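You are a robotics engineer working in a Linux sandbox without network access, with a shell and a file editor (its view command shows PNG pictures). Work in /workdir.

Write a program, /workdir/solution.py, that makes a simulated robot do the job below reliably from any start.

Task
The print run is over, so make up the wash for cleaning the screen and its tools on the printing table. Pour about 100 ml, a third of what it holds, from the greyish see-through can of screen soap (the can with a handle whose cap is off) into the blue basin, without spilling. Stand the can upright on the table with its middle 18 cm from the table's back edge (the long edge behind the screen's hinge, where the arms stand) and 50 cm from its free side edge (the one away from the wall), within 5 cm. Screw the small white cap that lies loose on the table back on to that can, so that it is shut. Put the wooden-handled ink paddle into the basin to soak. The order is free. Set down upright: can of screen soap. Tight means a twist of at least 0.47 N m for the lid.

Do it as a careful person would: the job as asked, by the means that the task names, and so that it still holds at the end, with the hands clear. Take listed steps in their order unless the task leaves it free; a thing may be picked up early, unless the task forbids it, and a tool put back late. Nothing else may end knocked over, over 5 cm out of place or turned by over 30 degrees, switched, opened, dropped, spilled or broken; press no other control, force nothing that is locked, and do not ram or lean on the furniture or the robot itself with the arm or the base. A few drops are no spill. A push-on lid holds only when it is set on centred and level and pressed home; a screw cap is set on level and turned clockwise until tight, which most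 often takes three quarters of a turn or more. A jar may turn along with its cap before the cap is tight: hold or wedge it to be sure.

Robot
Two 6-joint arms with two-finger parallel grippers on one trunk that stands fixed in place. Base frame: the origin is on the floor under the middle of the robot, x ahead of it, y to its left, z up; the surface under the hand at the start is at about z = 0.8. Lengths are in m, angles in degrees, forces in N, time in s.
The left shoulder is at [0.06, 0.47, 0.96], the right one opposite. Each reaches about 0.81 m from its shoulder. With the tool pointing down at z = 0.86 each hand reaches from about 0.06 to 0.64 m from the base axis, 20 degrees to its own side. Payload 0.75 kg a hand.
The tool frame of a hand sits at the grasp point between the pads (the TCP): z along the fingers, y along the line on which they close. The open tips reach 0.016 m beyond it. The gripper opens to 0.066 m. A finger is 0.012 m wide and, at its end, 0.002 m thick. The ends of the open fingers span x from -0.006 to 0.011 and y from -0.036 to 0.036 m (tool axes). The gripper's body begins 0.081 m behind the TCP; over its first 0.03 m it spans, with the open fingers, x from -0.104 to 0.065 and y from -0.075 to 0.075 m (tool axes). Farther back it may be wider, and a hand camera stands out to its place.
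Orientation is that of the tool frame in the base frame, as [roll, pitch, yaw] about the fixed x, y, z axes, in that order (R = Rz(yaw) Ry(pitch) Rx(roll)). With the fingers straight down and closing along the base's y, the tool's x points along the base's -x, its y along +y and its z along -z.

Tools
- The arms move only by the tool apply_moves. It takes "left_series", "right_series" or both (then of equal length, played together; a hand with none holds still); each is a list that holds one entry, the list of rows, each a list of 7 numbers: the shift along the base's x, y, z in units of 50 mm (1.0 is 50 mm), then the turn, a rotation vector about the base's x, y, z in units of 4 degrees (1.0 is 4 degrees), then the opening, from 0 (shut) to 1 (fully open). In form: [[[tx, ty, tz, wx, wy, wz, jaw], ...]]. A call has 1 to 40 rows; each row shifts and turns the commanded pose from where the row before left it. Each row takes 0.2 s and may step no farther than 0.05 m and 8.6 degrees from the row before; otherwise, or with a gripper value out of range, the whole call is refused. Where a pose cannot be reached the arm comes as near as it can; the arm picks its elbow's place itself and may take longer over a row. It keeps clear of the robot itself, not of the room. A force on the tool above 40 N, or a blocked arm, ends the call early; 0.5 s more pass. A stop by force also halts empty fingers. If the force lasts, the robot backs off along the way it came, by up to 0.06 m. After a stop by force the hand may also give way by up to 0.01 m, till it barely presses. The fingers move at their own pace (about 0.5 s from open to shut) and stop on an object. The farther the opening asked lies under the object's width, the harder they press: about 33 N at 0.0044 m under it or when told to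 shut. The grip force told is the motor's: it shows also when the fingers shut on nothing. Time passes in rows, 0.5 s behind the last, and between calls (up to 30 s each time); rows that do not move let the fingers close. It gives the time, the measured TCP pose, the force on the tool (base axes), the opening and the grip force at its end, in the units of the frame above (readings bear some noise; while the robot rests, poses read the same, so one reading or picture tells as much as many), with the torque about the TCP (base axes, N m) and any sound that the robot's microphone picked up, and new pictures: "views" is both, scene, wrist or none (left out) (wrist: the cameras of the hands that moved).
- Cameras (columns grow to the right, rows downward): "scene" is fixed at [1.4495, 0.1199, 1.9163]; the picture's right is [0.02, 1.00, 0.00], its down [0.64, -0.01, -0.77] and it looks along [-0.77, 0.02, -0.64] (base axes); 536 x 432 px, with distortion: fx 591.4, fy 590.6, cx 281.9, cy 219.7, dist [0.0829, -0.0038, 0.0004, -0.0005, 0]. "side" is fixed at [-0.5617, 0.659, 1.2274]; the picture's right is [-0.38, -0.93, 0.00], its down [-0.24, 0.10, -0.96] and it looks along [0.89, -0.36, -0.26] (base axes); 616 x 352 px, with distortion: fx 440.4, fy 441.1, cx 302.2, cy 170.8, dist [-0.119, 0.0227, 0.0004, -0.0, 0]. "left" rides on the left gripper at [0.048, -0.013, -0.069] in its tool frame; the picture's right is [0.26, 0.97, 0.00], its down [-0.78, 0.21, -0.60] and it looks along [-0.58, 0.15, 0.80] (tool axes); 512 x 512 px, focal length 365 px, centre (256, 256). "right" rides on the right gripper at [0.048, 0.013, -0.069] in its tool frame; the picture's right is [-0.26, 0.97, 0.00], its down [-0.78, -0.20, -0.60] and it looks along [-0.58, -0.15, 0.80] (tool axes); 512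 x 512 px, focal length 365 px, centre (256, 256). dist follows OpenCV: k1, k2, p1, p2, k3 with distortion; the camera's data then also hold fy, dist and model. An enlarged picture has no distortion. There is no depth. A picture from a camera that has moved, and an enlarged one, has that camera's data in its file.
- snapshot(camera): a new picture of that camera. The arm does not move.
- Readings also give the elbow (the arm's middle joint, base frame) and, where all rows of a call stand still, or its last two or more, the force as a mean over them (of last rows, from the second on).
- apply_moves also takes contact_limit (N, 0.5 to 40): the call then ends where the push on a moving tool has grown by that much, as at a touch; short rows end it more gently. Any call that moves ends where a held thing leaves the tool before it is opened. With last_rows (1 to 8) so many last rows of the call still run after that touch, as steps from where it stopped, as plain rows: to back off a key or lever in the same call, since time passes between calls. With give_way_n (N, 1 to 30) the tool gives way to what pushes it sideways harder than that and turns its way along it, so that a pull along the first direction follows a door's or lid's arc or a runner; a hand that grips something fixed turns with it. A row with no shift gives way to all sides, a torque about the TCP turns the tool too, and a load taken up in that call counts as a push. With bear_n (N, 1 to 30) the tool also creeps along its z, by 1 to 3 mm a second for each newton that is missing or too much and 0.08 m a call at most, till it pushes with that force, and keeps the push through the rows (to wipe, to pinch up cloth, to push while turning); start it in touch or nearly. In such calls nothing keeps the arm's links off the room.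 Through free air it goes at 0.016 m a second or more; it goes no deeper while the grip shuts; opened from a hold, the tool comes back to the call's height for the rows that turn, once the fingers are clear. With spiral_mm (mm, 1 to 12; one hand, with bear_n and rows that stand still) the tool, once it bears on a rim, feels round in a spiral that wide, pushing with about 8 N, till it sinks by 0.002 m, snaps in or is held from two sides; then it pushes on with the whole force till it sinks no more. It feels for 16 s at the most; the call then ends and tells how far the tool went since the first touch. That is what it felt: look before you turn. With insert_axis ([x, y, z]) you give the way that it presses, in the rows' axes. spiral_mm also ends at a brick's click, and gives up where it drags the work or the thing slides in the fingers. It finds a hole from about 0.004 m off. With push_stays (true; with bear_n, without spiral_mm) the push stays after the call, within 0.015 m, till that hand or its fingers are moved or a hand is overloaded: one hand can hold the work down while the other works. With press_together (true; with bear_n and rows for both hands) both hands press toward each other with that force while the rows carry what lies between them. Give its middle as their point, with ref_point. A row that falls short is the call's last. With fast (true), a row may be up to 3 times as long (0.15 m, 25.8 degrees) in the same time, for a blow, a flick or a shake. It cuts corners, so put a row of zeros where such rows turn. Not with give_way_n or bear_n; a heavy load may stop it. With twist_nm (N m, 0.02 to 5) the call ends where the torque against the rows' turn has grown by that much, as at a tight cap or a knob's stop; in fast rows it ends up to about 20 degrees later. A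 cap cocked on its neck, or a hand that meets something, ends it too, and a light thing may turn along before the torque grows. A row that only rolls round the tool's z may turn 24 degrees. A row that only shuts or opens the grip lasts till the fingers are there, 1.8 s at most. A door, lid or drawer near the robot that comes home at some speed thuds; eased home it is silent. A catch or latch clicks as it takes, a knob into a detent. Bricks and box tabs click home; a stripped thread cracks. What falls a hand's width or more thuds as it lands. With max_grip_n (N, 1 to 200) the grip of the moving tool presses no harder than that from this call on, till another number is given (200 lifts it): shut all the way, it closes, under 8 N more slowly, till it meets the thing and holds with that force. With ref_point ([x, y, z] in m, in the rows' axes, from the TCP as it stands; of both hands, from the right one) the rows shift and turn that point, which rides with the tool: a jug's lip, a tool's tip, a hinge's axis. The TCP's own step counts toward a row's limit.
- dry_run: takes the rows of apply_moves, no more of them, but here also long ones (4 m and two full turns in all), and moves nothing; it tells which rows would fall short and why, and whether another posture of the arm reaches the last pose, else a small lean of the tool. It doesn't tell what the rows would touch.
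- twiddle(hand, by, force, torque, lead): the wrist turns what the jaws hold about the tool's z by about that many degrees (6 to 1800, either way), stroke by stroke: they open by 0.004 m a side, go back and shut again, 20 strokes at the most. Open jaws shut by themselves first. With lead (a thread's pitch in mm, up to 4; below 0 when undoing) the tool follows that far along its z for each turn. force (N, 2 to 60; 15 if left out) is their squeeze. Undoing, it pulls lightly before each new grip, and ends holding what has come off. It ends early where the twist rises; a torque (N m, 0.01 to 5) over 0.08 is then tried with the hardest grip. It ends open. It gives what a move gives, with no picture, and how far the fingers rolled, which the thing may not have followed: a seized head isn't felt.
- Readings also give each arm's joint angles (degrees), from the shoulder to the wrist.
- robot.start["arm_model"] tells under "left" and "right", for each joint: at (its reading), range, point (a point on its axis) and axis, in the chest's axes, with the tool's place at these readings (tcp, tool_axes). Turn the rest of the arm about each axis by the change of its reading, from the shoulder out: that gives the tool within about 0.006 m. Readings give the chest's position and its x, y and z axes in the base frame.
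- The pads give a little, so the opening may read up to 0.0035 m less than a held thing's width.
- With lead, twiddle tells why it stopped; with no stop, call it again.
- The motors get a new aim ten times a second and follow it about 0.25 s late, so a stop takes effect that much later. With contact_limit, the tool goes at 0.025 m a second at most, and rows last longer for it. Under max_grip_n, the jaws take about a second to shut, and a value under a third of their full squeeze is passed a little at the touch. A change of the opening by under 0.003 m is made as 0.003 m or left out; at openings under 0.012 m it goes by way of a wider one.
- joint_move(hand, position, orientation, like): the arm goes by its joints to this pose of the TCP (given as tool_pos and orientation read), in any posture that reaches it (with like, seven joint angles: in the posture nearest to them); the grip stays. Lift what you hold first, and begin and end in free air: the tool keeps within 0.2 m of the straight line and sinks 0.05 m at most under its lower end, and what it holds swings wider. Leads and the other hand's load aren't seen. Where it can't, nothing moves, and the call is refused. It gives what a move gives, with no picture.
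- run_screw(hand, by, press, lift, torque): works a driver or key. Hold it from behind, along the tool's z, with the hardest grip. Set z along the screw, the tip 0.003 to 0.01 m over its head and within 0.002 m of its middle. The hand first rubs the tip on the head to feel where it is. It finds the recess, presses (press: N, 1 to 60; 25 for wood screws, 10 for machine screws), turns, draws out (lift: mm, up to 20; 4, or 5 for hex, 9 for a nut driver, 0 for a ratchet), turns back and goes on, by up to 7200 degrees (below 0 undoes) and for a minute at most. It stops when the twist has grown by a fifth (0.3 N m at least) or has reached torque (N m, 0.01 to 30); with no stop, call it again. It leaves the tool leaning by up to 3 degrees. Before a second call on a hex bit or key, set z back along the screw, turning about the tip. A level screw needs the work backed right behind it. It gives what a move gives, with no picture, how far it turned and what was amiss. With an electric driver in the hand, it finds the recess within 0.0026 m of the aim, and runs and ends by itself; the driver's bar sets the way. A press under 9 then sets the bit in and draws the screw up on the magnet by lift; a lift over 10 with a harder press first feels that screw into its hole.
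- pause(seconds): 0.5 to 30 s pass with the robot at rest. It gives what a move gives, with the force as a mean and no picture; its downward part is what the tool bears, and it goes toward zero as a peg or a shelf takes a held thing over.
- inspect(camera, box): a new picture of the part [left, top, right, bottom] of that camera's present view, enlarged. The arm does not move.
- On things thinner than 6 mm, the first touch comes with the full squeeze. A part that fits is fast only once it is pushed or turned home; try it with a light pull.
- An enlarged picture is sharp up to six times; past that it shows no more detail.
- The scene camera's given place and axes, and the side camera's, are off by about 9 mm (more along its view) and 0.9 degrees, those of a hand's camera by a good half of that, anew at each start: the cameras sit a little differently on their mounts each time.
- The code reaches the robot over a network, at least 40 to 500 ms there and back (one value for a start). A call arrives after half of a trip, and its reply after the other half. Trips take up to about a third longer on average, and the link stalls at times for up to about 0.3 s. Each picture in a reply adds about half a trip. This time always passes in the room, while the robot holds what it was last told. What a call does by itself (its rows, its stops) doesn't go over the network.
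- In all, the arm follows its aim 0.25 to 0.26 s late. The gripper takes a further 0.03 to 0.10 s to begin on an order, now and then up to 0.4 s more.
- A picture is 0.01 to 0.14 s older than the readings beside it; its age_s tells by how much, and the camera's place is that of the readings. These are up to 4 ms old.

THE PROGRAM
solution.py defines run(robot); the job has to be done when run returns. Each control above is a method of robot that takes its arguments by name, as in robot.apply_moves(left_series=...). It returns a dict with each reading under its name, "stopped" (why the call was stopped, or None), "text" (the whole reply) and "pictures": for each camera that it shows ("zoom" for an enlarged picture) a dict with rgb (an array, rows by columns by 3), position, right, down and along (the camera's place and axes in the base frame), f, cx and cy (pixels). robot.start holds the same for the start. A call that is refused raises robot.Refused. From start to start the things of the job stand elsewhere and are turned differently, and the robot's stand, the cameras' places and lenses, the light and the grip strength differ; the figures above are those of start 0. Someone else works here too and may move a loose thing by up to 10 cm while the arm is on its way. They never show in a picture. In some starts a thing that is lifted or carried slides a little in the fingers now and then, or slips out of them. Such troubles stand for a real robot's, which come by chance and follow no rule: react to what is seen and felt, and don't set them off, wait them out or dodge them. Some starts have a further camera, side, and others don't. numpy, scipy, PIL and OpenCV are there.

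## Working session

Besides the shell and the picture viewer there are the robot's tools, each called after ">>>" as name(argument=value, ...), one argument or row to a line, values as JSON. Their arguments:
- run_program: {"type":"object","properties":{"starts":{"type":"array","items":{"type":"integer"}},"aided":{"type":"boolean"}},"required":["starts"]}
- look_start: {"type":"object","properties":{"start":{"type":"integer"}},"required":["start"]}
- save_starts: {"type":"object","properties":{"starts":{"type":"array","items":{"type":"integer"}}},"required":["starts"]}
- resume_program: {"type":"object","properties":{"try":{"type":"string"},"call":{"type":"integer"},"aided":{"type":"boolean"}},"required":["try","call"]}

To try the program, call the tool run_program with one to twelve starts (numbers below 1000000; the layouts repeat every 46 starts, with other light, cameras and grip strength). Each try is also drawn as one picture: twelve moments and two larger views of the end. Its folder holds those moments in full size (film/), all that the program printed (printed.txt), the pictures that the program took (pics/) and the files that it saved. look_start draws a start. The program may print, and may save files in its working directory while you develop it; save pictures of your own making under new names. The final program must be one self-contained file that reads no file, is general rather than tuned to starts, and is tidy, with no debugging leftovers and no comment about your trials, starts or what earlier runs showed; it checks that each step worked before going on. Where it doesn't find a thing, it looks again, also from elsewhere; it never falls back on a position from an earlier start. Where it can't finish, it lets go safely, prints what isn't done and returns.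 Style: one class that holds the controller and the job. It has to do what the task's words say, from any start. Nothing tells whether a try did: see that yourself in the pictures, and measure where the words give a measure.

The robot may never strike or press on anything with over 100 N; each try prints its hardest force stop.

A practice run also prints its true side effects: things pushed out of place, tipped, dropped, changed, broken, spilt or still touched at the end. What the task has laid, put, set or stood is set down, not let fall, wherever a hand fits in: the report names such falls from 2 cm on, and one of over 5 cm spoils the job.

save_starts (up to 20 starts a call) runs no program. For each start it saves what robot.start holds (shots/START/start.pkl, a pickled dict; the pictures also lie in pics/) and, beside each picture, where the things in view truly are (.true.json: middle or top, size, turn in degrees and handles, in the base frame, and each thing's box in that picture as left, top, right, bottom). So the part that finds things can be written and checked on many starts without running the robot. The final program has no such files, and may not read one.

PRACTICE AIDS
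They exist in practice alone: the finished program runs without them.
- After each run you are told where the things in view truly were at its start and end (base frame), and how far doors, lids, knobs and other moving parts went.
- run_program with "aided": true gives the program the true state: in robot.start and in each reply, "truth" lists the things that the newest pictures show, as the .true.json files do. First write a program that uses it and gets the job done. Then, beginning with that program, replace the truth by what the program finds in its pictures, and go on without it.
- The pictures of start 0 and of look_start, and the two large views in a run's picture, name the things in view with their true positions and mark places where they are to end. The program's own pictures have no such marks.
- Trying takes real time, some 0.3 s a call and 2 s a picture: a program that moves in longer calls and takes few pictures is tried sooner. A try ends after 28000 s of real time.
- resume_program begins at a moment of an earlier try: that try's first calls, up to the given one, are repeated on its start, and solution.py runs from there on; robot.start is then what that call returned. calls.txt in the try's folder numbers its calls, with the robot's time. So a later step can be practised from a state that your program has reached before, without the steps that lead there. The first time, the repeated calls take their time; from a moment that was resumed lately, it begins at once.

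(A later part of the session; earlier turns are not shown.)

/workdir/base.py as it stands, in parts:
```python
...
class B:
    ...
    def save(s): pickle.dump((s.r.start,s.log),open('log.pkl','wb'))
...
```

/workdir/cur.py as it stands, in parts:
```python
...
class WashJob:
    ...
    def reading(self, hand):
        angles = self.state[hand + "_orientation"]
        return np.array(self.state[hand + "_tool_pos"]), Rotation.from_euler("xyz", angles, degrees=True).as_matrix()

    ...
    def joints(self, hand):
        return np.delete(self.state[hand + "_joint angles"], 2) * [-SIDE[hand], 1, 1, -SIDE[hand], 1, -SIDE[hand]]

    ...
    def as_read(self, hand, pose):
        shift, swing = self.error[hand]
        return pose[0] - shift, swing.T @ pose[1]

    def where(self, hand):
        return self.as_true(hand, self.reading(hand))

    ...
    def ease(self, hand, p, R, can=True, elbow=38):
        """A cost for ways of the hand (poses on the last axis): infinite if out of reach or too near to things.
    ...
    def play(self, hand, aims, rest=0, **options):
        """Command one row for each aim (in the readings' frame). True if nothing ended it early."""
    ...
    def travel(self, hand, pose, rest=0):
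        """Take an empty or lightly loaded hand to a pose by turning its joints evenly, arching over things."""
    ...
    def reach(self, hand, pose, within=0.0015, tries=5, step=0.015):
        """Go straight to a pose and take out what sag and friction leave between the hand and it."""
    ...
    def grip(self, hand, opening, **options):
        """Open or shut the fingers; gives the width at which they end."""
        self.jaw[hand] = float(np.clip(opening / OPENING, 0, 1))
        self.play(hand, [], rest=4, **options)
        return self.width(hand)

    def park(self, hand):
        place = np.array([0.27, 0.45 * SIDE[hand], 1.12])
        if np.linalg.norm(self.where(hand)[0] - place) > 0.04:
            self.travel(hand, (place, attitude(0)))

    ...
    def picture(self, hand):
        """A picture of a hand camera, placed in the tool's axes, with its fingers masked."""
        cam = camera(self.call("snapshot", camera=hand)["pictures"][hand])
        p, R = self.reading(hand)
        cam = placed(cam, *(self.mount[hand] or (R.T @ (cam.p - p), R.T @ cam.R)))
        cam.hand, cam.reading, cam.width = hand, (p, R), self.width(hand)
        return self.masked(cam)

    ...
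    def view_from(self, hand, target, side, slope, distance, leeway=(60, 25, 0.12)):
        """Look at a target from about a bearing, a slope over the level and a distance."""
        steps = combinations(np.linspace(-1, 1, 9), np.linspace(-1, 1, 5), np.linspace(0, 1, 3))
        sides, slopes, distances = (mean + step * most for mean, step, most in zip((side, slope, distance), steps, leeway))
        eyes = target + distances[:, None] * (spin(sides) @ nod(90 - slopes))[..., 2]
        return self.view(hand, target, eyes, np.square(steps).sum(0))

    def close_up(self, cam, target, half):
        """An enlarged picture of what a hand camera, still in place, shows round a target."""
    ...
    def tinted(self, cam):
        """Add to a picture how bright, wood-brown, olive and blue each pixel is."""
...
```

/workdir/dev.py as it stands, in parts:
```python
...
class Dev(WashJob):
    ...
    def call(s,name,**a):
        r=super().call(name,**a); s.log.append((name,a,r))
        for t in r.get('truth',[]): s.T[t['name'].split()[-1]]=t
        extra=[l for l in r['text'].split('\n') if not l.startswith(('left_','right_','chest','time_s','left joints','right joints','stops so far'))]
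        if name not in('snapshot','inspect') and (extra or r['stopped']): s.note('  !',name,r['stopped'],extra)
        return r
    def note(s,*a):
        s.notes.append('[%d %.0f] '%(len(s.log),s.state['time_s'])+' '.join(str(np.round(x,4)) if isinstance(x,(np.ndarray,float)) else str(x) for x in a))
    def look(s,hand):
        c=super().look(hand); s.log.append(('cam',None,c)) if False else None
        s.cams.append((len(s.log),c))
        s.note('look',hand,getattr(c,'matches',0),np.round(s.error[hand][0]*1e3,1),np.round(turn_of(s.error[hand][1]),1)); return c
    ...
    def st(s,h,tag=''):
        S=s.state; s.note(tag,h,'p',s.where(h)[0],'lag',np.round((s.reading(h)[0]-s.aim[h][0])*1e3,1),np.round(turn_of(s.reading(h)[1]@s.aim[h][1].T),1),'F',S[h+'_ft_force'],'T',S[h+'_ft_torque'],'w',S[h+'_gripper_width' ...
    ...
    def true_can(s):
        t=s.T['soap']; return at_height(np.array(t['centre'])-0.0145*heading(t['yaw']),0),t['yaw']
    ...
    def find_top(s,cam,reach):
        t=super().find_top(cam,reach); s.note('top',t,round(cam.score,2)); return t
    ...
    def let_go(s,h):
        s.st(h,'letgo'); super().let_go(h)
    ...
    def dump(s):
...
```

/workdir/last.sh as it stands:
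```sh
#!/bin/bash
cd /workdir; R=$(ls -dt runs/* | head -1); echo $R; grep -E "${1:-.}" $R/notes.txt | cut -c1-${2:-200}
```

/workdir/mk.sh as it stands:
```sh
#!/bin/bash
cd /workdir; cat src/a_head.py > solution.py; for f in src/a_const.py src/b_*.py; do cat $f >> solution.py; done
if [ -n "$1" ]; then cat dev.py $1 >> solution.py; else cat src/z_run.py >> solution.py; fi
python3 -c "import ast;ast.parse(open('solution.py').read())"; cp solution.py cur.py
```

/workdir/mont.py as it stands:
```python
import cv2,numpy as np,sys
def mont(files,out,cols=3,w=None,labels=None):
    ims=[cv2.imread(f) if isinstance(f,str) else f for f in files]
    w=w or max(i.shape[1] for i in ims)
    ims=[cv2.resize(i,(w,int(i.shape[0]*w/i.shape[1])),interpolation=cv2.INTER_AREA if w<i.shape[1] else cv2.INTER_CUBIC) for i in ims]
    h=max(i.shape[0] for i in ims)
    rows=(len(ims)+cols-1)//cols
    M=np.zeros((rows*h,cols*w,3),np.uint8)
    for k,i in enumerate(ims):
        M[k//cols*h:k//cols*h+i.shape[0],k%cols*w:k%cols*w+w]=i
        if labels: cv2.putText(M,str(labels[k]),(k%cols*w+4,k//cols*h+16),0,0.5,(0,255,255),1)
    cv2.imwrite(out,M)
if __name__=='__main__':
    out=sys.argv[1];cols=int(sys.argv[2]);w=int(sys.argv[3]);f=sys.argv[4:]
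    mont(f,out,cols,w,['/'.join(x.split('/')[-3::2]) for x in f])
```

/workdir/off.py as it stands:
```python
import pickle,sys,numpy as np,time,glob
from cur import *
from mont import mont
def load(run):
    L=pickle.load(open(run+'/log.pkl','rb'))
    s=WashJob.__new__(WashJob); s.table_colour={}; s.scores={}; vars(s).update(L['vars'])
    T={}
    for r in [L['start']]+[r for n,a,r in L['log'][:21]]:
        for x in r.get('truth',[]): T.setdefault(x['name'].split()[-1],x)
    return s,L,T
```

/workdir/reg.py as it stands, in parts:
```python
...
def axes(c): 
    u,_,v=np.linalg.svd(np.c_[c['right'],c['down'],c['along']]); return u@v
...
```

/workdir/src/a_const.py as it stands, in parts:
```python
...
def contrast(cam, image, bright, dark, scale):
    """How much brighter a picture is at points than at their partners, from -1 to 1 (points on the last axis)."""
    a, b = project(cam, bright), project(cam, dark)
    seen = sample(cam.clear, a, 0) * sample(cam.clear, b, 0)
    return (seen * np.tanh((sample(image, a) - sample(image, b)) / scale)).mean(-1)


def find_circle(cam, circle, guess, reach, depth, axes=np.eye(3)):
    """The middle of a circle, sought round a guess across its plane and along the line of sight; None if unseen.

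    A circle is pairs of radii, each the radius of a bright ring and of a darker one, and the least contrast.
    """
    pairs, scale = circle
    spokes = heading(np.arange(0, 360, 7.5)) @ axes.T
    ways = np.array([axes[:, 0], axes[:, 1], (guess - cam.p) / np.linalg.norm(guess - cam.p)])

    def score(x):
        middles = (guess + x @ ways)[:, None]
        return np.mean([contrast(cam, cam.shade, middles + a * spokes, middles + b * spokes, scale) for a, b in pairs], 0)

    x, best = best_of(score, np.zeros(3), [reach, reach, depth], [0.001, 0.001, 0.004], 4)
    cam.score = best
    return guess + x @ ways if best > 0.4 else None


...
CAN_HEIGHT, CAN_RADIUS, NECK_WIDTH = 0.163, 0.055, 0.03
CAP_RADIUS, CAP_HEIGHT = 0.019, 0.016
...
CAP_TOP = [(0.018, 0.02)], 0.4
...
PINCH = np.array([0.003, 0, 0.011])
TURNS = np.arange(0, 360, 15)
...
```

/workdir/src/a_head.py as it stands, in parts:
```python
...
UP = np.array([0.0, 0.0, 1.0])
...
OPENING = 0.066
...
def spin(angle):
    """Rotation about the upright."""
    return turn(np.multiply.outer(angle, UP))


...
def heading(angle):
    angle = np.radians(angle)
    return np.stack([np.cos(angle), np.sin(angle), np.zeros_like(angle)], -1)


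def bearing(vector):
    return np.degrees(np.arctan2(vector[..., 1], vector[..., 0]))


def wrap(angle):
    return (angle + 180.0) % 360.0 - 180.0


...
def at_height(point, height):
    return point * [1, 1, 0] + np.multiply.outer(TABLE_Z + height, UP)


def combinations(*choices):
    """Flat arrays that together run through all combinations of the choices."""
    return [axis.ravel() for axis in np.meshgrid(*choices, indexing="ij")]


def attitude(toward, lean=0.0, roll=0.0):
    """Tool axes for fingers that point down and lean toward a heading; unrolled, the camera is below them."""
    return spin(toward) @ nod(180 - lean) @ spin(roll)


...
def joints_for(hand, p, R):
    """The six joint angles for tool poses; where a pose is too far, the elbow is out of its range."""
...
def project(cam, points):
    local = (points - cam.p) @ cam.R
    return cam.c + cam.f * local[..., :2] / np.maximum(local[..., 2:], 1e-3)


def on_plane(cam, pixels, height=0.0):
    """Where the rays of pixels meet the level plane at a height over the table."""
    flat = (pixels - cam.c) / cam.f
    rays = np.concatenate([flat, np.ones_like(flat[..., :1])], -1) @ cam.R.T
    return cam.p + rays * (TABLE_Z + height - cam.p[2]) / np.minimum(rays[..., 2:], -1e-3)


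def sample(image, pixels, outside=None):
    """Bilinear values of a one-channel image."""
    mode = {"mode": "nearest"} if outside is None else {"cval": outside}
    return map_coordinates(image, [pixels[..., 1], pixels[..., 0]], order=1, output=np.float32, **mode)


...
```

View /workdir/v/a.png

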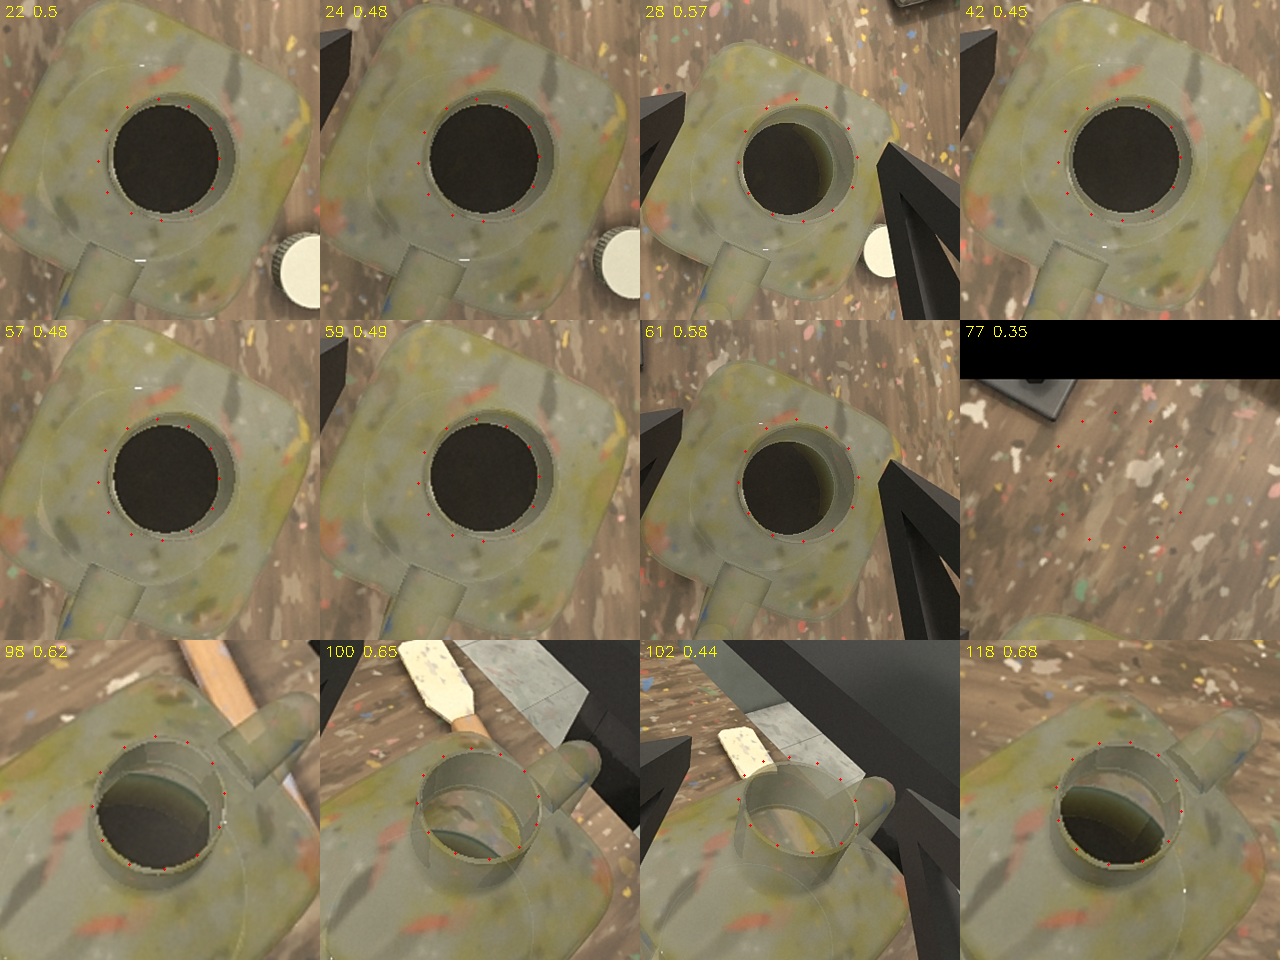

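```bash
cd /workdir && cat > q14.py <<'E'
from off import *
import re
D=[]
for run in sorted(glob.glob('runs/01[234]*')):
    s,L,T=load(run); notes=open(run+'/notes.txt').read().split('\n')
    for k,c in L['cams']:
        ln=[n for n in notes if n.startswith('[%d '%k) and '] top ' in n]
        if not ln: continue
        t=[x for x in L['log'][k-1][2].get('truth',[]) if x['name'].endswith('soap')]
        if not t or t[0]['tilt']>2: continue
        t=t[0]; ax=at_height(np.array(t['centre'])-0.0145*heading(t['yaw']),0.163)
        s.tinted(c)
        for a in('bright','wood','olive','blue'): delattr(c,a)
        D.append((run[5:],k,c,ax,t['yaw']))
pickle.dump(D,open('tops.pkl','wb')); print(len(D))
E
python3 q14.py; cat > q15.py <<'E'
from off import *
D=pickle.load(open('tops.pkl','rb'))
for run,k,c,ax,yaw in D:
    out=[]
    for r in (0.0148,0.0152,0.0156,0.016,0.0164):
        m=find_circle(c,([(r,r-.0012),(r,r+.0012)],.05),ax,.008,0); out.append('%s %.2f'%(np.round((m-ax)[:2]*1e3,1) if m is not None else None,c.score))
    v=c.p-ax
    print(run,k,int(c.located),'d%.2f s%2d'%(np.linalg.norm(v),np.degrees(np.arccos(v[2]/np.linalg.norm(v)))),' | '.join(out))
E
python3 q15.py
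```

```text
62
013_start100 22 1 d0.13 s 7 None 0.36 | [-0.1 -0.1] 0.42 | [ 0.5 -0.4] 0.56 | [ 0.6 -0.8] 0.56 | [ 1.1 -1. ] 0.41
013_start100 24 1 d0.12 s 5 None 0.32 | None 0.38 | [ 0.2 -0.8] 0.47 | [ 0.6 -0.8] 0.43 | [ 1.1 -1. ] 0.42
013_start100 29 1 d0.09 s 9 None 0.27 | None 0.37 | [ 0.4 -0.6] 0.58 | [ 0.6 -0.5] 0.51 | [-0.5  0.1] 0.43
013_start100 41 1 d0.11 s 2 None 0.35 | None 0.38 | [-0.2 -0.3] 0.49 | [ 0.  -0.5] 0.48 | [ 0.4 -0.8] 0.40
013_start100 52 1 d0.20 s15 [2.5 5.5] 0.43 | [-0.6 -0.6] 0.58 | [-0.6 -1.1] 0.67 | [-0.4 -1.3] 0.54 | None 0.34
013_start100 54 1 d0.12 s27 [-0.7 -0.3] 0.44 | [-0.5 -0.8] 0.70 | [-0.4 -0.9] 0.67 | None 0.37 | None 0.33
013_start100 59 1 d0.08 s45 [-0.6 -0.3] 0.48 | [-0.5 -0.4] 0.65 | [-0.6 -0.1] 0.56 | None 0.26 | None 0.31
013_start100 134 1 d0.17 s19 None 0.37 | [-0.5 -0.5] 0.63 | [-0.4 -0.8] 0.70 | [-0.6 -1.1] 0.48 | None 0.36
013_start105 22 1 d0.16 s18 [-8.5  5.8] 0.41 | [-3.6 -1.1] 0.51 | [-3.9 -1.6] 0.63 | [-3.6 -1.1] 0.59 | [-3.  -1.8] 0.44
013_start105 24 1 d0.13 s19 None 0.35 | [-4.  -0.1] 0.56 | [-4.  -0.6] 0.66 | [-4.1 -0.3] 0.58 | None 0.26
013_start105 27 1 d0.09 s25 [-3.7 -1.4] 0.46 | [-3.4 -1.1] 0.54 | [-3.6 -2.3] 0.40 | None 0.33 | None 0.38
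013_start105 41 1 d0.14 s10 [-8.1 -1.5] 0.43 | None 0.36 | [-3.  -1.9] 0.47 | None 0.38 | None 0.36
013_start105 51 1 d0.22 s14 [-3.4 -0.8] 0.45 | [-3.  -1.4] 0.54 | [-2.8 -1.5] 0.61 | [-2.8 -1.6] 0.49 | None 0.31
013_start105 53 1 d0.12 s27 [-3.  -0.6] 0.55 | [-2.8 -0.9] 0.59 | None 0.38 | None 0.34 | None 0.29
013_start105 58 1 d0.08 s42 [-3.  -0.4] 0.76 | [-3.  -0.1] 0.56 | None 0.28 | None 0.25 | None 0.24
013_start105 133 1 d0.17 s15 [-3.2 -0.8] 0.50 | [-2.8 -1.1] 0.58 | [-2.6 -1.1] 0.58 | [-2.5 -1.8] 0.41 | None 0.35
013_start135 22 1 d0.12 s39 [-3.1 -3.9] 0.50 | [-2.8 -3.9] 0.66 | [-2.5 -4. ] 0.55 | None 0.37 | [-4.4 -4.8] 0.43
013_start135 24 1 d0.11 s39 None 0.23 | [-2.2 -3.6] 0.64 | [-2.5 -3.8] 0.54 | [-1.5 -3.5] 0.42 | [-3.9 -4.5] 0.46
013_start135 29 1 d0.09 s57 [-4.9 -5. ] 0.67 | [-4.1 -4.6] 0.73 | [-3.9 -4.5] 0.54 | None 0.37 | None 0.32
013_start135 40 1 d0.13 s33 None 0.25 | [-2.7 -2.8] 0.50 | [-2.9 -3.4] 0.51 | None 0.39 | [-1.7 -3.5] 0.40
013_start135 49 1 d0.19 s18 None 0.34 | [-2.5 -3. ] 0.45 | [-2.2 -3.3] 0.49 | [-3.4 -3.6] 0.48 | [-3.  -3.5] 0.47
013_start135 51 1 d0.11 s30 [-2.6 -2.8] 0.47 | [-2.2 -3. ] 0.68 | [-2.1 -2.9] 0.59 | None 0.36 | None 0.30
013_start135 54 1 d0.08 s43 [-2.9 -2.9] 0.57 | [-2.6 -3. ] 0.77 | [-2.9 -2.8] 0.63 | None 0.32 | None 0.40
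013_start135 135 1 d0.16 s28 None 0.36 | [-2.2 -3.4] 0.50 | [-2.1 -3.6] 0.46 | None 0.36 | None 0.30
013_start14 30 1 d0.19 s19 None 0.34 | [1.2 1.1] 0.53 | [1.9 1. ] 0.58 | [1.9 0.5] 0.65 | [1.8 0.4] 0.57
013_start14 32 1 d0.13 s30 None 0.27 | [1.4 0.9] 0.60 | [1.8 0.8] 0.63 | None 0.34 | None 0.34
013_start14 34 1 d0.09 s45 None 0.23 | [1.1 0.6] 0.72 | [1.4 0.5] 0.80 | [1.1 0.8] 0.59 | None 0.32
013_start14 111 1 d0.16 s23 None 0.23 | [1.8 1. ] 0.60 | [2.1 0.9] 0.69 | [2.5 1. ] 0.53 | None 0.39
013_start95 22 1 d0.12 s32 None 0.38 | None 0.39 | [ 3.1 -3. ] 0.46 | [ 3.5 -2.9] 0.49 | None 0.39
013_start95 24 1 d0.11 s33 None 0.19 | None 0.39 | [ 3.2 -2.9] 0.46 | [ 3.5 -3. ] 0.56 | [ 3.5 -2.8] 0.47
013_start95 26 1 d0.08 s50 None 0.40 | [ 2.7 -2.4] 0.82 | [ 2.5 -2.4] 0.78 | None 0.34 | [ 1. -2.] 0.41
013_start95 39 1 d0.11 s30 None 0.30 | [ 3.4 -3. ] 0.47 | [ 3.9 -3.3] 0.59 | [ 4.2 -3.4] 0.64 | None 0.39
013_start95 41 1 d0.15 s11 [-1.1 -4.5] 0.47 | [-1.2 -4.6] 0.43 | [ 3.9 -1.9] 0.54 | [ 4.  -1.9] 0.58 | None 0.39
013_start95 43 1 d0.10 s24 [ 1.5 -2. ] 0.44 | [ 1.9 -2.1] 0.52 | [ 2.2 -2.4] 0.65 | [ 2.5 -2.6] 0.51 | None 0.36
013_start95 47 1 d0.08 s30 None 0.23 | [ 2.9 -1.5] 0.60 | [ 3.  -1.9] 0.67 | [ 3.5 -1.8] 0.47 | None 0.39
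013_start95 56 1 d0.13 s10 [0.2 1.9] 0.50 | [ 4.2 -1.2] 0.41 | [ 4.9 -1.8] 0.52 | [ 5.2 -1.4] 0.61 | [ 5.4 -1.6] 0.45
013_start95 66 1 d0.18 s18 None 0.32 | None 0.34 | [ 5.  -1.6] 0.52 | [ 5.2 -2. ] 0.56 | [ 5.5 -2.4] 0.49
013_start95 68 1 d0.11 s29 None 0.23 | [ 4.6 -1.8] 0.58 | [ 5.  -1.9] 0.68 | [ 5.5 -1.5] 0.54 | None 0.36
013_start95 70 1 d0.08 s47 None 0.28 | [ 4.5 -2. ] 0.72 | [ 4.9 -2. ] 0.78 | [ 4.5 -1.9] 0.58 | None 0.32
013_start95 138 1 d0.14 s21 None 0.36 | [ 5.1 -1.3] 0.47 | [ 5.6 -1.3] 0.54 | [ 5.9 -1.6] 0.58 | [ 5.1 -1.9] 0.43
013_start96 22 1 d0.12 s41 None 0.24 | None 0.26 | [ 4.  -4.6] 0.69 | [ 3.6 -4.6] 0.60 | None 0.27
013_start96 24 1 d0.12 s41 None 0.28 | None 0.28 | [ 3.9 -4.5] 0.67 | [ 3.6 -4.5] 0.61 | None 0.30
013_start96 29 1 d0.10 s57 [ 5.2 -4.5] 0.42 | [ 4.1 -4. ] 0.52 | [ 4.2 -4. ] 0.93 | [ 4.1 -4. ] 0.90 | None 0.38
013_start96 62 1 d0.13 s36 None 0.31 | [ 3.4 -4. ] 0.47 | [ 3.7 -3.9] 0.58 | [ 4.1 -4.1] 0.61 | [ 4.5 -4.2] 0.40
013_start96 64 1 d0.12 s39 None 0.19 | [ 3.5 -4. ] 0.48 | [ 3.7 -4.1] 0.52 | [ 4.2 -4. ] 0.51 | [ 4.7 -4. ] 0.43
013_start96 69 1 d0.10 s56 None 0.37 | [ 4.  -3.6] 0.63 | [ 4.2 -3.5] 0.93 | [ 4.1 -3.6] 0.83 | None 0.32
013_start96 79 1 d0.12 s40 None 0.32 | [ 2.7 -6. ] 0.57 | [ 3.1 -6.1] 0.73 | [ 2.9 -5.9] 0.63 | None 0.31
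013_start96 88 1 d0.19 s18 None 0.32 | None 0.36 | [ 2.1 -5.8] 0.46 | [ 2.1 -6.3] 0.49 | [ 1.5 -6.4] 0.47
013_start96 90 1 d0.11 s28 None 0.32 | [ 2.  -5.6] 0.55 | [ 2.2 -5.9] 0.71 | [ 2.2 -5.6] 0.61 | None 0.32
013_start96 92 1 d0.07 s45 None 0.33 | [ 2. -6.] 0.43 | [ 2.  -6.3] 0.79 | [ 2.1 -5.9] 0.80 | None 0.31
014_start0 22 1 d0.14 s 6 [0.  0.1] 0.49 | None 0.38 | [ 1.2 -3.8] 0.41 | [ 1.5 -3.8] 0.55 | [ 1.7 -3.9] 0.48
014_start0 24 1 d0.12 s 5 [ 0.1 -0.3] 0.43 | None 0.30 | None 0.36 | [ 1.6 -3.6] 0.55 | [ 1.6 -4. ] 0.50
014_start0 28 1 d0.09 s 9 None 0.23 | None 0.21 | [ 1.  -3.8] 0.43 | [ 1.5 -3.6] 0.56 | [ 1.7 -3.9] 0.47
014_start0 42 1 d0.12 s 3 [ 0.4 -0.4] 0.45 | None 0.31 | None 0.33 | [ 1.2 -3.1] 0.51 | [ 1.2 -3. ] 0.47
014_start0 57 1 d0.14 s 6 [-0.4  0.6] 0.49 | [-1.   0.6] 0.41 | [ 1.  -3.3] 0.40 | [ 1.4 -3.4] 0.55 | [ 1.5 -3.5] 0.51
014_start0 59 1 d0.13 s 5 [-0.7  0.3] 0.47 | None 0.35 | None 0.39 | [ 1.4 -3.1] 0.57 | [ 1.5 -3.4] 0.50
014_start0 61 1 d0.09 s 9 None 0.26 | None 0.23 | [ 0.9 -3.3] 0.43 | [ 1.2 -3.1] 0.58 | [ 1.4 -3.5] 0.46
014_start0 77 1 d0.12 s 0 None 0.33 | None 0.27 | None 0.31 | [ 1.4 -2.6] 0.47 | None 0.39
014_start0 98 1 d0.20 s17 [6.9 1.1] 0.45 | [ 0.7 -2.9] 0.47 | [ 0.6 -3.5] 0.62 | [ 0.4 -3.9] 0.51 | None 0.35
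014_start0 100 1 d0.12 s29 None 0.22 | [ 0.4 -3.3] 0.52 | [ 0.4 -3.8] 0.65 | [ 0.5 -3.6] 0.49 | None 0.21
014_start0 102 1 d0.09 s41 None 0.20 | None 0.18 | None 0.36 | None 0.39 | [-0.2 -4.6] 0.42
014_start0 118 1 d0.16 s19 None 0.34 | [-0.2 -5.1] 0.51 | [ 0.  -5.4] 0.68 | [-0.1 -5.5] 0.58 | [-1.  -5.7] 0.44
```

```bash
cd /workdir && cat > q16.py <<'E'
from off import *
D=pickle.load(open('tops.pkl','rb')); ref=[]
rs=np.arange(0.012,0.0201,0.0004); prof={0:[],1:[],2:[]}
for run,k,c,ax,yaw in D:
    best=None
    for r in (0.0156,0.016):
        m=find_circle(c,([(r,r-.0012),(r,r+.0012)],.05),ax,.007,0.004)
        if m is not None and (best is None or c.score>best[0]): best=c.score,m
    m=best[1]; ref.append(on_plane(c,project(c,m),.163))
    v=c.p-ax; sl=np.degrees(np.arccos(v[2]/np.linalg.norm(v))); sp=heading(np.arange(0,360,3.))
    g=np.array([sample(c.shade,project(c,m+r*sp)) for r in rs]); prof[int(sl>14)+int(sl>34)].append(np.tanh(np.diff(g,axis=0)/.02).mean(1))
print(np.round(rs[1:]*1e3-.2,1))
for k in prof: print(k,len(prof[k]),np.round(np.mean(prof[k],0),2))
pickle.dump(ref,open('tops_ref.pkl','wb'))
xs=np.column_stack(combinations(np.arange(-.012,.0121,.001),np.arange(-.012,.0121,.001),[-.004,-.002,0,.002,.004]))
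sp=heading(np.arange(0,360,7.5)); near=np.hypot(xs[:,0],xs[:,1])<.0016
def ev(pairs,scale):
    out=[]
    for (run,k,c,ax,yaw),m in zip(D,ref):
        ways=np.array([[1,0,0],[0,1,0],(m-c.p)/np.linalg.norm(m-c.p)]); M=(m+xs@ways)[:,None]
        S=np.mean([contrast(c,c.shade,M+a*sp,M+b*sp,scale) for a,b in pairs],0)
        out.append((S[near].max(),S[np.hypot(xs[:,0],xs[:,1])>.0025].max(),xs[S.argmax(),2]))
    o=np.array(out); d=o[:,0]-o[:,1]; print(pairs,scale,'min %.2f med %.2f'%(o[:,0].min(),np.median(o[:,0])),'wrong max %.2f'%o[:,1].max(),'margin',np.round(np.sort(d)[:4],2),'%.2f'%np.median(d),'dz %.1f'%(o[:,2].mean()*1e3))
for pairs in ([(.0152,.014),(.0152,.0164)],[(.0158,.0146),(.0158,.017)],[(.0158,.0148),(.0158,.0168)],[(.0156,.0146),(.016,.017)],[(.0158,.015),(.0158,.0166)],[(.0158,.0144),(.0158,.0172)]):
    for sc in(.02,.05): ev(pairs,sc)
E
python3 q16.py
```

```text
[12.2 12.6 13.  13.4 13.8 14.2 14.6 15.  15.4 15.8 16.2 16.6 17.  17.4 17.8 18.2 18.6 19.  19.4 19.8]
0 15 [ 0.07  0.08  0.03  0.16  0.37  0.58  0.74  0.82  0.56  0.03 -0.1   0.04  0.1   0.12  0.1   0.05  0.03  0.05  0.04  0.  ]
1 29 [-0.07 -0.08 -0.07 -0.01  0.11  0.31  0.58  0.73  0.67  0.21 -0.29 -0.3  -0.08  0.11  0.15  0.11  0.09  0.09  0.09  0.09]
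2 18 [ 0.05  0.01  0.01  0.01 -0.07  0.    0.24  0.55  0.7   0.16 -0.47 -0.5  -0.24  0.04  0.12  0.08  0.02  0.    0.02  0.01]
[(0.0152, 0.014), (0.0152, 0.0164)] 0.02 min 0.28 med 0.62 wrong max 0.55 margin [-0.24 -0.19 -0.13 -0.1 ] 0.26 dz -1.8
[(0.0152, 0.014), (0.0152, 0.0164)] 0.05 min 0.28 med 0.61 wrong max 0.48 margin [-0.13 -0.1  -0.06 -0.05] 0.30 dz -2.2
[(0.0158, 0.0146), (0.0158, 0.017)] 0.02 min 0.42 med 0.64 wrong max 0.51 margin [0.07 0.13 0.14 0.14] 0.32 dz 0.8
[(0.0158, 0.0146), (0.0158, 0.017)] 0.05 min 0.40 med 0.62 wrong max 0.41 margin [0.16 0.19 0.2  0.21] 0.34 dz 1.0
[(0.0158, 0.0148), (0.0158, 0.0168)] 0.02 min 0.41 med 0.62 wrong max 0.45 margin [0.08 0.16 0.17 0.17] 0.33 dz 0.9
[(0.0158, 0.0148), (0.0158, 0.0168)] 0.05 min 0.38 med 0.58 wrong max 0.35 margin [0.18 0.19 0.2  0.21] 0.36 dz 1.0
[(0.0156, 0.0146), (0.016, 0.017)] 0.02 min 0.41 med 0.66 wrong max 0.52 margin [0.1  0.12 0.13 0.13] 0.33 dz 1.3
[(0.0156, 0.0146), (0.016, 0.017)] 0.05 min 0.38 med 0.62 wrong max 0.42 margin [0.16 0.2  0.2  0.2 ] 0.35 dz 1.4
[(0.0158, 0.015), (0.0158, 0.0166)] 0.02 min 0.35 med 0.59 wrong max 0.38 margin [0.07 0.14 0.15 0.16] 0.34 dz 0.9
[(0.0158, 0.015), (0.0158, 0.0166)] 0.05 min 0.31 med 0.53 wrong max 0.28 margin [0.16 0.17 0.19 0.19] 0.34 dz 1.0
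[(0.0158, 0.0144), (0.0158, 0.0172)] 0.02 min 0.43 med 0.64 wrong max 0.54 margin [0.05 0.07 0.11 0.11] 0.28 dz 0.6
[(0.0158, 0.0144), (0.0158, 0.0172)] 0.05 min 0.40 med 0.62 wrong max 0.45 margin [0.13 0.15 0.16 0.18] 0.33 dz 0.9
```

```bash
cd /workdir && sed -i 's/MOUTH_RIM = .*/MOUTH_RIM = [(0.0157, 0.0146), (0.0157, 0.0168)], 0.05/; s/if best > 0.4 else None/if best > 0.35 else None/' src/a_const.py && cat > e11.py <<'E'
def experiment(s):
    s.restore('014_start0','station'); h='right'; g=s.cap_grip
    def rel(tag):
        ax,yaw=s.true_can(); l=s.T['lid']; s.note(tag,'lid-axis',np.round((np.array(l['centre'])-ax)*1e3,1),'lid yaw',l['yaw'],'tilt',l['tilt'],'can yaw',yaw,s.T['soap']['tilt'],ax); s.st(h)
    def inhand():
        c=s.tinted(s.picture(h)); c.clear[:]=1; m=find_circle(c,CAP_TOP,g.top,0.008,0.008,g.axes); s.note('inhand',m,g.top,c.score); return m
    inhand()
    R=spin(TURNS)@g.axes.T
    top=at_height(s.can.place,CAN_HEIGHT)
    p=top+CAP_HEIGHT*UP-R@g.top
    cost=s.ease(h,np.stack([p,p+0.05*UP],1),np.stack([R,R],1),can=False); R=R[cost.argmin()]; s.note(cost)
    over=lambda up: (top+(CAP_HEIGHT+up)*UP-R@g.top,R)
    side=R@[1,0,0]*[1,1,0]
    s.travel(h,(over(0.05)[0]-0.03*side,R),rest=2); c=s.look(h); s.find_top(c,0.015)
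    s.reach(h,(over(0.012)[0]-0.04*side,R),tries=2); c=s.look(h); top=s.find_top(c,0.01); rel('beside')
    top=at_height(top,CAN_HEIGHT)
    s.reach(h,over(0.005)); s.look(h); s.reach(h,over(0.004),within=0.001); s.look(h); rel('over'); s.save('over')
    s.play(h,[],rest=10,bear_n=4,insert_axis=[0,0,-1],spiral_mm=4); s.look(h); rel('on'); inhand()
    s.aim[h]=s.reading(h)
    s.grip(h,0.05); s.look(h); rel('open'); s.save('on')
    s.let_go(h); s.look(h); rel('up')
    c=s.view_from('left',top,70,15,0.2); s.close_up(c,top,0.04); s.park('left')
E
./mk.sh e11.py
```

```text
(no output)
```

>>> resume_program(
  try="014_start0",
  call=119,
  aided=true,
)

```text
start 0: the program ran to its end; ended at 270 s after 23 calls; force stops 0; side effects: none; picture: runs/015_start0/film.png
truly, at the start (base frame, m): can of screen soap middle [0.466, 0.038, 0.881], turned 152.0 degrees; blue basin middle [0.418, 0.407, 0.856], turned -77.0 degrees; back strip of the printing table top [0.395, 0.18, 0.8], turned 90.0 degrees; ink paddle middle [0.322, 0.0, 0.806], turned -101.0 degrees; lid middle [0.42, -0.06, 0.808], turned 90.0 degrees
truly, at the end (base frame, m): can of screen soap middle [0.388, -0.128, 0.881], turned -130.0 degrees; blue basin middle [0.418, 0.407, 0.856], turned -77.0 degrees; back strip of the printing table top [0.395, 0.18, 0.8], turned 90.0 degrees; ink paddle middle [0.322, 0.0, 0.806], turned -101.0 degrees; lid middle [0.397, -0.117, 0.961], turned 105.0 degrees; roll of grey tape middle [0.572, -0.3, 0.812], turned 90.0 degrees; pink squeegee middle [0.681, -0.171, 0.81], turned -74.0 degrees; small squeegee middle [0.694, -0.346, 0.81], turned 152.0 degrees
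```

```bash
cd /workdir && cut -c1-260 runs/015_start0/notes.txt; python3 mont.py v/a.png 4 380 $(ls runs/015_start0/pics/*.png | tail -11)
```

```text
[1 222] inhand [ 0.003  -0.0002  0.0039] [ 0.0042 -0.0004  0.0032] 0.7511553
[1 222] [0.2417 0.2333 0.2333 0.2333 0.2492 0.3225 0.446  0.6249 0.8599    inf    inf    inf 0.8796 0.6408 0.4573 0.3293 0.2525 0.2336 0.2333 0.2333 0.2591    inf    inf 0.4277]
[3 226] look right 251 [ 2.4 -5.9 -5.1] [-4.8 -1.1  0.2]
[3 226] top [ 0.3902 -0.1281  0.968 ] 0.48
[6 230] look right 271 [ 1.1 -5.9 -5.4] [-4.7 -0.9  0.8]
[6 230] top [ 0.3901 -0.1292  0.9674] 0.39
[6 230] beside lid-axis [  0.5 -37.9 180. ] lid yaw 106.0 tilt 0 can yaw -131.0 0 [ 0.3895 -0.1231  0.8   ]
[6 230]  right p [ 0.3898 -0.1705  0.9903] lag [-0.7 -2.8  2.9] [-1.1 -0.5 -0.5] F [-1.7, -0.4, 0.5] T [0.03, -0.14, -0.09] w 0.0364 32.9 q [ 36  11  91  18  68 120]
[9 233] look right 349 [ 1.5 -5.4 -5.1] [-4.5 -1.2  0.8]
[11 235] look right 358 [ 1.6 -5.2 -5.2] [-4.6 -1.2  0.7]
[11 235] over lid-axis [  1.5  -0.9 175. ] lid yaw 106.0 tilt 1 can yaw -131.0 0 [ 0.3895 -0.1231  0.8   ]
[11 235]  right p [ 0.3907 -0.1336  0.9857] lag [-3.7 -5.6  2.6] [-1.3  0.1 -0.7] F [-11.6, -10.0, -3.9] T [0.11, 0.0, -0.06] w 0.0364 33.1 q [ 40  15  86  17  68 126]
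[11 235] CHECKPOINT over 11
[12 251]   ! apply_moves stopped in row 10 (right hand): it sank and bears again, or is held from two sides; the commanded pose is now the measured one ['the right tool went since the first touch: [0.0017, 0.0059, -0.0095]', 'stopped in row 10 (right hand): it
[13 251] look right 362 [ 1.2 -5.1 -5.5] [-4.4 -1.1  1. ]
[13 251] on lid-axis [ -1.3   0.9 162. ] lid yaw 105.0 tilt 1 can yaw -130.0 1 [ 0.3963 -0.1169  0.8   ]
[13 251]  right p [ 0.395  -0.1257  0.9723] lag [0. 0. 0.] [0. 0. 0.] F [4.9, 3.6, 5.2] T [-0.4, 0.46, 0.11] w 0.0364 32.9 q [ 40  16  86  17  65 125]
[14 251] inhand [ 0.0037 -0.0007  0.006 ] [ 0.0042 -0.0004  0.0032] 0.6476173
[16 254] look right 410 [ 1.4 -4.9 -5.6] [-4.5 -1.2  0.9]
[16 254] open lid-axis [ -0.3  -0.1 161. ] lid yaw 105.0 tilt 0 can yaw -130.0 0 [ 0.3973 -0.1169  0.8   ]
[16 254]  right p [ 0.3952 -0.1256  0.9721] lag [ 0.  -0.1 -0.1] [0.1 0.1 0. ] F [1.8, 0.4, 2.0] T [-0.17, 0.14, 0.03] w 0.0504 0.0 q [ 40  16  86  17  65 125]
[16 254] CHECKPOINT on 16
[16 254] letgo right p [ 0.3952 -0.1256  0.9721] lag [ 0.  -0.1 -0.1] [0.1 0.1 0. ] F [1.8, 0.4, 2.0] T [-0.17, 0.14, 0.03] w 0.0504 0.0 q [ 40  16  86  17  65 125]
[19 258] look right 587 [ 2.2 -4.9 -5. ] [-4.6 -1.2  0.4]
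[19 258] up lid-axis [ -0.3  -0.1 161. ] lid yaw 105.0 tilt 0 can yaw -130.0 0 [ 0.3973 -0.1169  0.8   ]
[19 258]  right p [ 0.3964 -0.1251  1.0025] lag [  0.4   0.4 -12.2] [-0.6  1.   0.2] F [-1.2, -1.2, -8.3] T [0.29, -0.27, -0.09] w 0.066 0.0 q [ 40  16  80  17  72 127]
[21 264] look left 120 [-0.6 -3.4  1.6] [-0.6 -0.3 -0.3]
```

View /workdir/v/a.png

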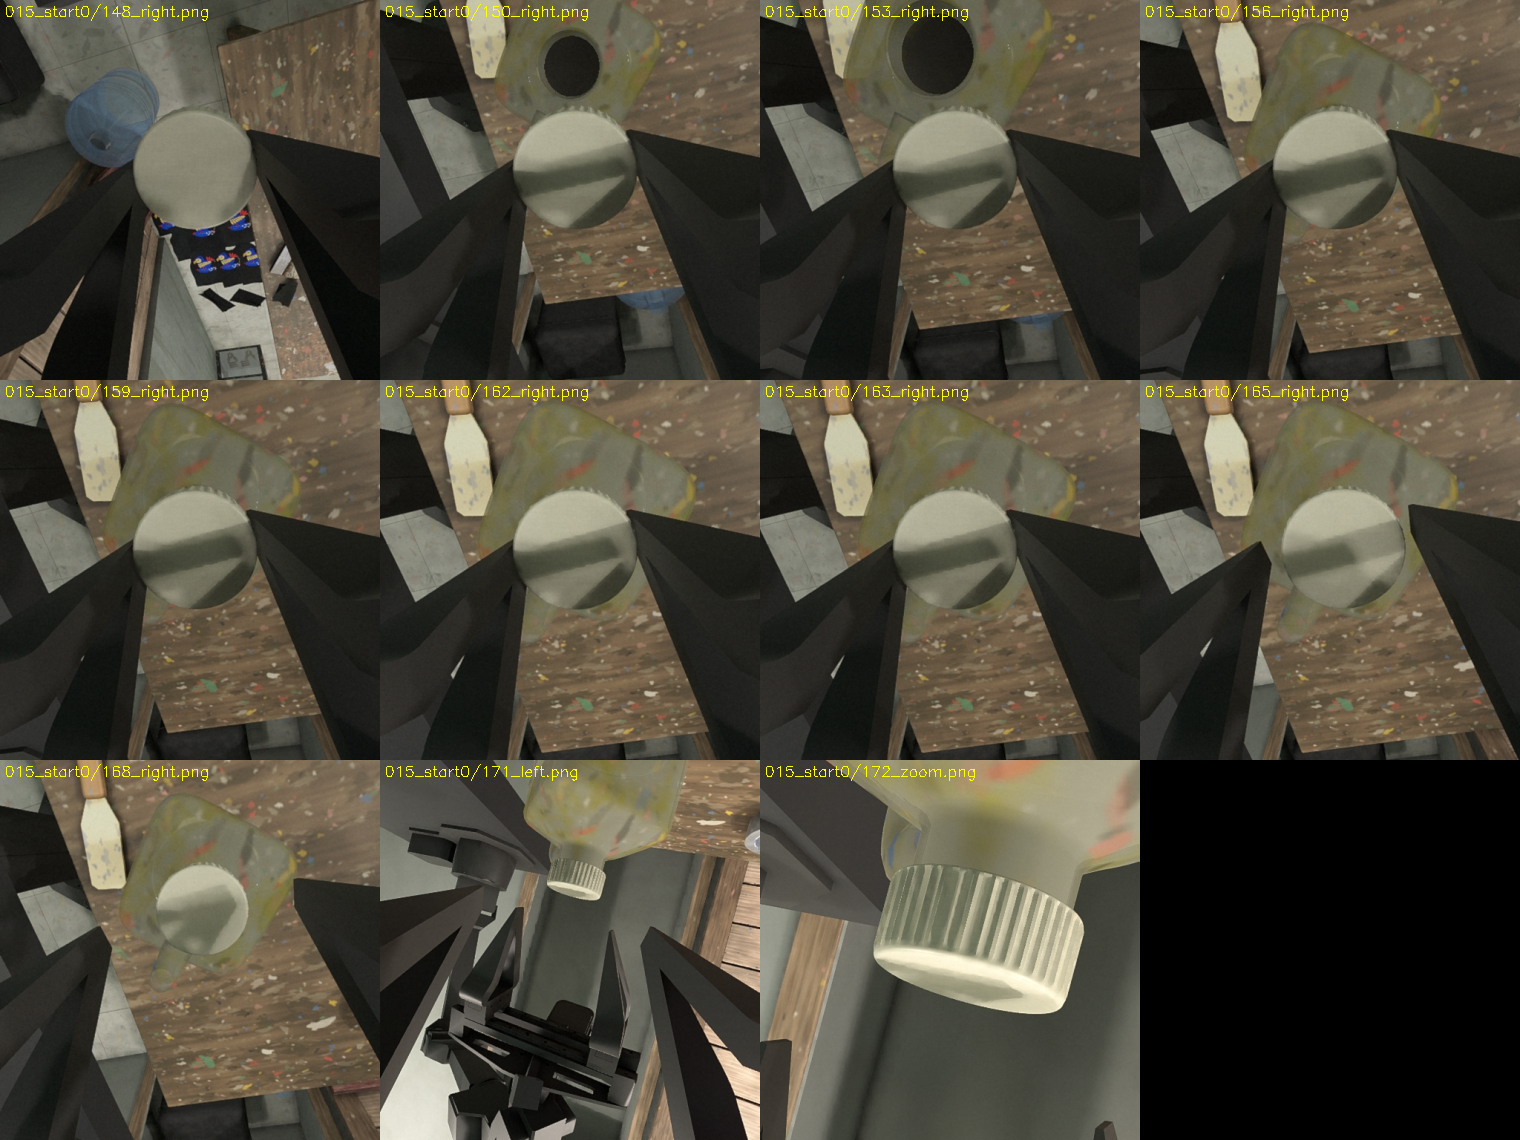

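```bash
cd /workdir && tail -9 runs/015_start0/calls.txt; cat > e12.py <<'E'
def experiment(s):
    s.restore('015_start0','on'); h='right'
    def rel(tag):
        ax,yaw=s.true_can(); l=s.T['lid']; s.note(tag,'lid-axis',np.round((np.array(l['centre'])-ax)*1e3,1),'lid yaw',l['yaw'],'tilt',l['tilt'],'can yaw',yaw,s.T['soap']['tilt'],ax); s.st(h)
    s.grip(h,OPENING); c=s.look(h); s.can.place=at_height(s.where(h)[0]+s.where(h)[1]@s.cap_grip.top,0)
    top=find_circle(c,CAP_TOP,at_height(s.can.place,0.169),0.01,0.004); s.note(top,c.score)
    R=attitude(TURNS); p=np.repeat(at_height(top,0.171)[None],len(TURNS),0)-R@(PINCH*[1,1,0])
    q=joints_for(h,*s.as_read(h,(p,R))); k=np.abs(q[:,5]-s.joints(h)[5]).argmin()
    s.reach(h,(p[k]+0.02*UP,R[k]),tries=1); s.look(h); s.reach(h,(p[k],R[k])); s.look(h); rel('ready'); s.save('ready')
    for i in range(6):
        r=s.call('twiddle',hand=h,by=120,force=25,lead=3,torque=0.6); s.aim[h]=s.reading(h); s.look(h); rel('tw')
E
./mk.sh e12.py
```

```text
134 254.2 s apply_moves
135 254.4 s snapshot
136 256.9 s apply_moves
137 258.4 s apply_moves
138 258.7 s snapshot
139 264.4 s apply_moves
140 264.6 s snapshot
141 265.4 s inspect
142 269.9 s apply_moves
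```

>>> resume_program(
  try="015_start0",
  call=135,
  aided=true,
)

```text
start 0: the program ran to its end; ended at 425 s after 19 calls; force stops 0; side effects: none; picture: runs/016_start0/film.png
truly, at the start (base frame, m): can of screen soap middle [0.466, 0.038, 0.881], turned 152.0 degrees; blue basin middle [0.418, 0.407, 0.856], turned -77.0 degrees; back strip of the printing table top [0.395, 0.18, 0.8], turned 90.0 degrees; ink paddle middle [0.322, 0.0, 0.806], turned -101.0 degrees; lid middle [0.42, -0.06, 0.808], turned 90.0 degrees
truly, at the end (base frame, m): can of screen soap middle [0.404, -0.11, 0.881], turned 52.0 degrees; blue basin middle [0.418, 0.407, 0.856], turned -77.0 degrees; back strip of the printing table top [0.395, 0.18, 0.8], turned 90.0 degrees; ink paddle middle [0.322, 0.0, 0.806], turned -101.0 degrees; lid middle [0.395, -0.121, 0.96], turned 110.0 degrees; roll of grey tape middle [0.572, -0.3, 0.812], turned 90.0 degrees; pink squeegee middle [0.681, -0.171, 0.81], turned -74.0 degrees; small squeegee middle [0.694, -0.346, 0.81], turned 152.0 degrees
```

```bash
cd /workdir && ./last.sh . 420 | grep -v " look "
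```

```text
runs/016_start0
[2 256] [ 0.3978 -0.1214  0.9676] 0.6023123
[7 263] ready lid-axis [ -0.3  -0.1 161. ] lid yaw 105.0 tilt 0 can yaw -130.0 0 [ 0.3973 -0.1169  0.8   ]
[7 263]  right p [ 0.3985 -0.1249  0.9694] lag [ 1.9 -0.9  5.6] [ 0.8 -0.3  0.2] F [3.7, 2.7, 6.5] T [-0.38, 0.25, 0.04] w 0.066 0.1 q [ 44  25  72   5  81 118]
[7 263] CHECKPOINT ready 7
[8 293]   ! twiddle None ['fingers rolled: 120.0', 'strokes: 3']
[9 293] tw lid-axis [  0.6   0.5 161. ] lid yaw -14.0 tilt 0 can yaw 149.0 0 [ 0.3974 -0.1235  0.8   ]
[9 293]  right p [ 0.397  -0.1243  0.9701] lag [0. 0. 0.] [0. 0. 0.] F [-7.3, -6.9, -2.5] T [0.04, 0.0, -0.06] w 0.066 0.0 q [ 44  25  72   5  82 118]
[10 315]   ! twiddle None ['fingers rolled: 120.0', 'strokes: 2']
[11 315] tw lid-axis [  0.3   0.7 161. ] lid yaw -133.0 tilt 0 can yaw 32.0 0 [ 0.3947 -0.1197  0.8   ]
[11 315]  right p [ 0.3964 -0.1238  0.97  ] lag [0. 0. 0.] [0. 0. 0.] F [-5.5, -5.5, -2.1] T [0.02, 0.05, 0.01] w 0.0655 0.1 q [ 45  25  72   5  82 117]
[12 352]   ! twiddle None ['fingers rolled: 120.0', 'strokes: 4']
[13 352] tw lid-axis [ -0.3   0.7 161. ] lid yaw 108.0 tilt 0 can yaw -58.0 0 [ 0.3973 -0.1207  0.8   ]
[13 352]  right p [ 0.396 -0.124  0.969] lag [0. 0. 0.] [0. 0. 0.] F [-5.1, -5.6, -3.6] T [0.11, -0.09, 0.01] w 0.0658 0.0 q [ 45  25  72   4  82 118]
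[14 370]   ! twiddle None ['fingers rolled: 120.0', 'strokes: 2']
[15 370] tw lid-axis [ -0.7  -0.  160. ] lid yaw -12.0 tilt 0 can yaw -151.0 0 [ 0.3957 -0.121   0.8   ]
[15 370]  right p [ 0.3949 -0.1241  0.9687] lag [0. 0. 0.] [0. 0. 0.] F [-1.2, -3.3, 0.7] T [-0.11, 0.16, 0.04] w 0.0546 0.0 q [ 45  25  72   4  82 147]
[16 403]   ! twiddle None ['fingers rolled: 120.0', 'strokes: 3']
[17 403] tw lid-axis [  0.   -1.1 160. ] lid yaw -131.0 tilt 0 can yaw 106.0 0 [ 0.395  -0.1189  0.8   ]
[17 403]  right p [ 0.395  -0.1232  0.9687] lag [0. 0. 0.] [0. 0. 0.] F [-2.4, -1.5, -0.5] T [-0.04, 0.12, -0.04] w 0.0556 0.0 q [45 25 71  4 82 85]
[18 424]   ! twiddle None ['fingers rolled: 120.0', 'strokes: 2']
[19 424] tw lid-axis [ -0.1   0.4 160. ] lid yaw 110.0 tilt 0 can yaw 52.0 0 [ 0.3951 -0.1214  0.8   ]
[19 424]  right p [ 0.3943 -0.1233  0.9679] lag [0. 0. 0.] [0. 0. 0.] F [3.5, 3.1, 3.3] T [-0.26, 0.27, 0.05] w 0.066 0.0 q [ 45  25  72   4  82 145]
```

```bash
cd /workdir && cat > e13.py <<'E'
def experiment(s):
    s.restore('016_start0','ready'); h='right'
    def rel(tag):
        ax,yaw=s.true_can(); l=s.T['lid']; s.note(tag,'lid-axis',np.round((np.array(l['centre'])-ax)*1e3,1),'lid yaw',l['yaw'],'tilt',l['tilt'],'can yaw',yaw,s.T['soap']['tilt'],ax,'rel',wrap(l['yaw']-yaw)); s.st(h)
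    for stroke in range(4):
        p,R=s.aim[h]; back=-140-s.joints(h)[5]; n=int(abs(back)/20)+1
        s.play(h,[(p,R@spin(back*(k+1)/n)) for k in range(n)],rest=1)
        c=s.look(h); top=find_circle(c,CAP_TOP,at_height(s.can.place,0.168),0.012,0.004); s.note(top,c.score); s.can.place=at_height(top,0)
        R=attitude(bearing(-s.where(h)[1][:,0])); s.reach(h,(at_height(top,0.171)-R@(PINCH*[1,1,0]),R)); s.look(h); rel('back')
        s.grip(h,0); p,R=s.aim[h]
        ok=s.play(h,[(p,R@spin(10*(k+1))) for k in range(28)],bear_n=15,twist_nm=0.55); s.look(h); rel('turned')
        s.aim[h]=s.reading(h); s.grip(h,0.056); s.look(h); rel('open')
        if not ok: break
E
./mk.sh e13.py
```

```text
(no output)
```

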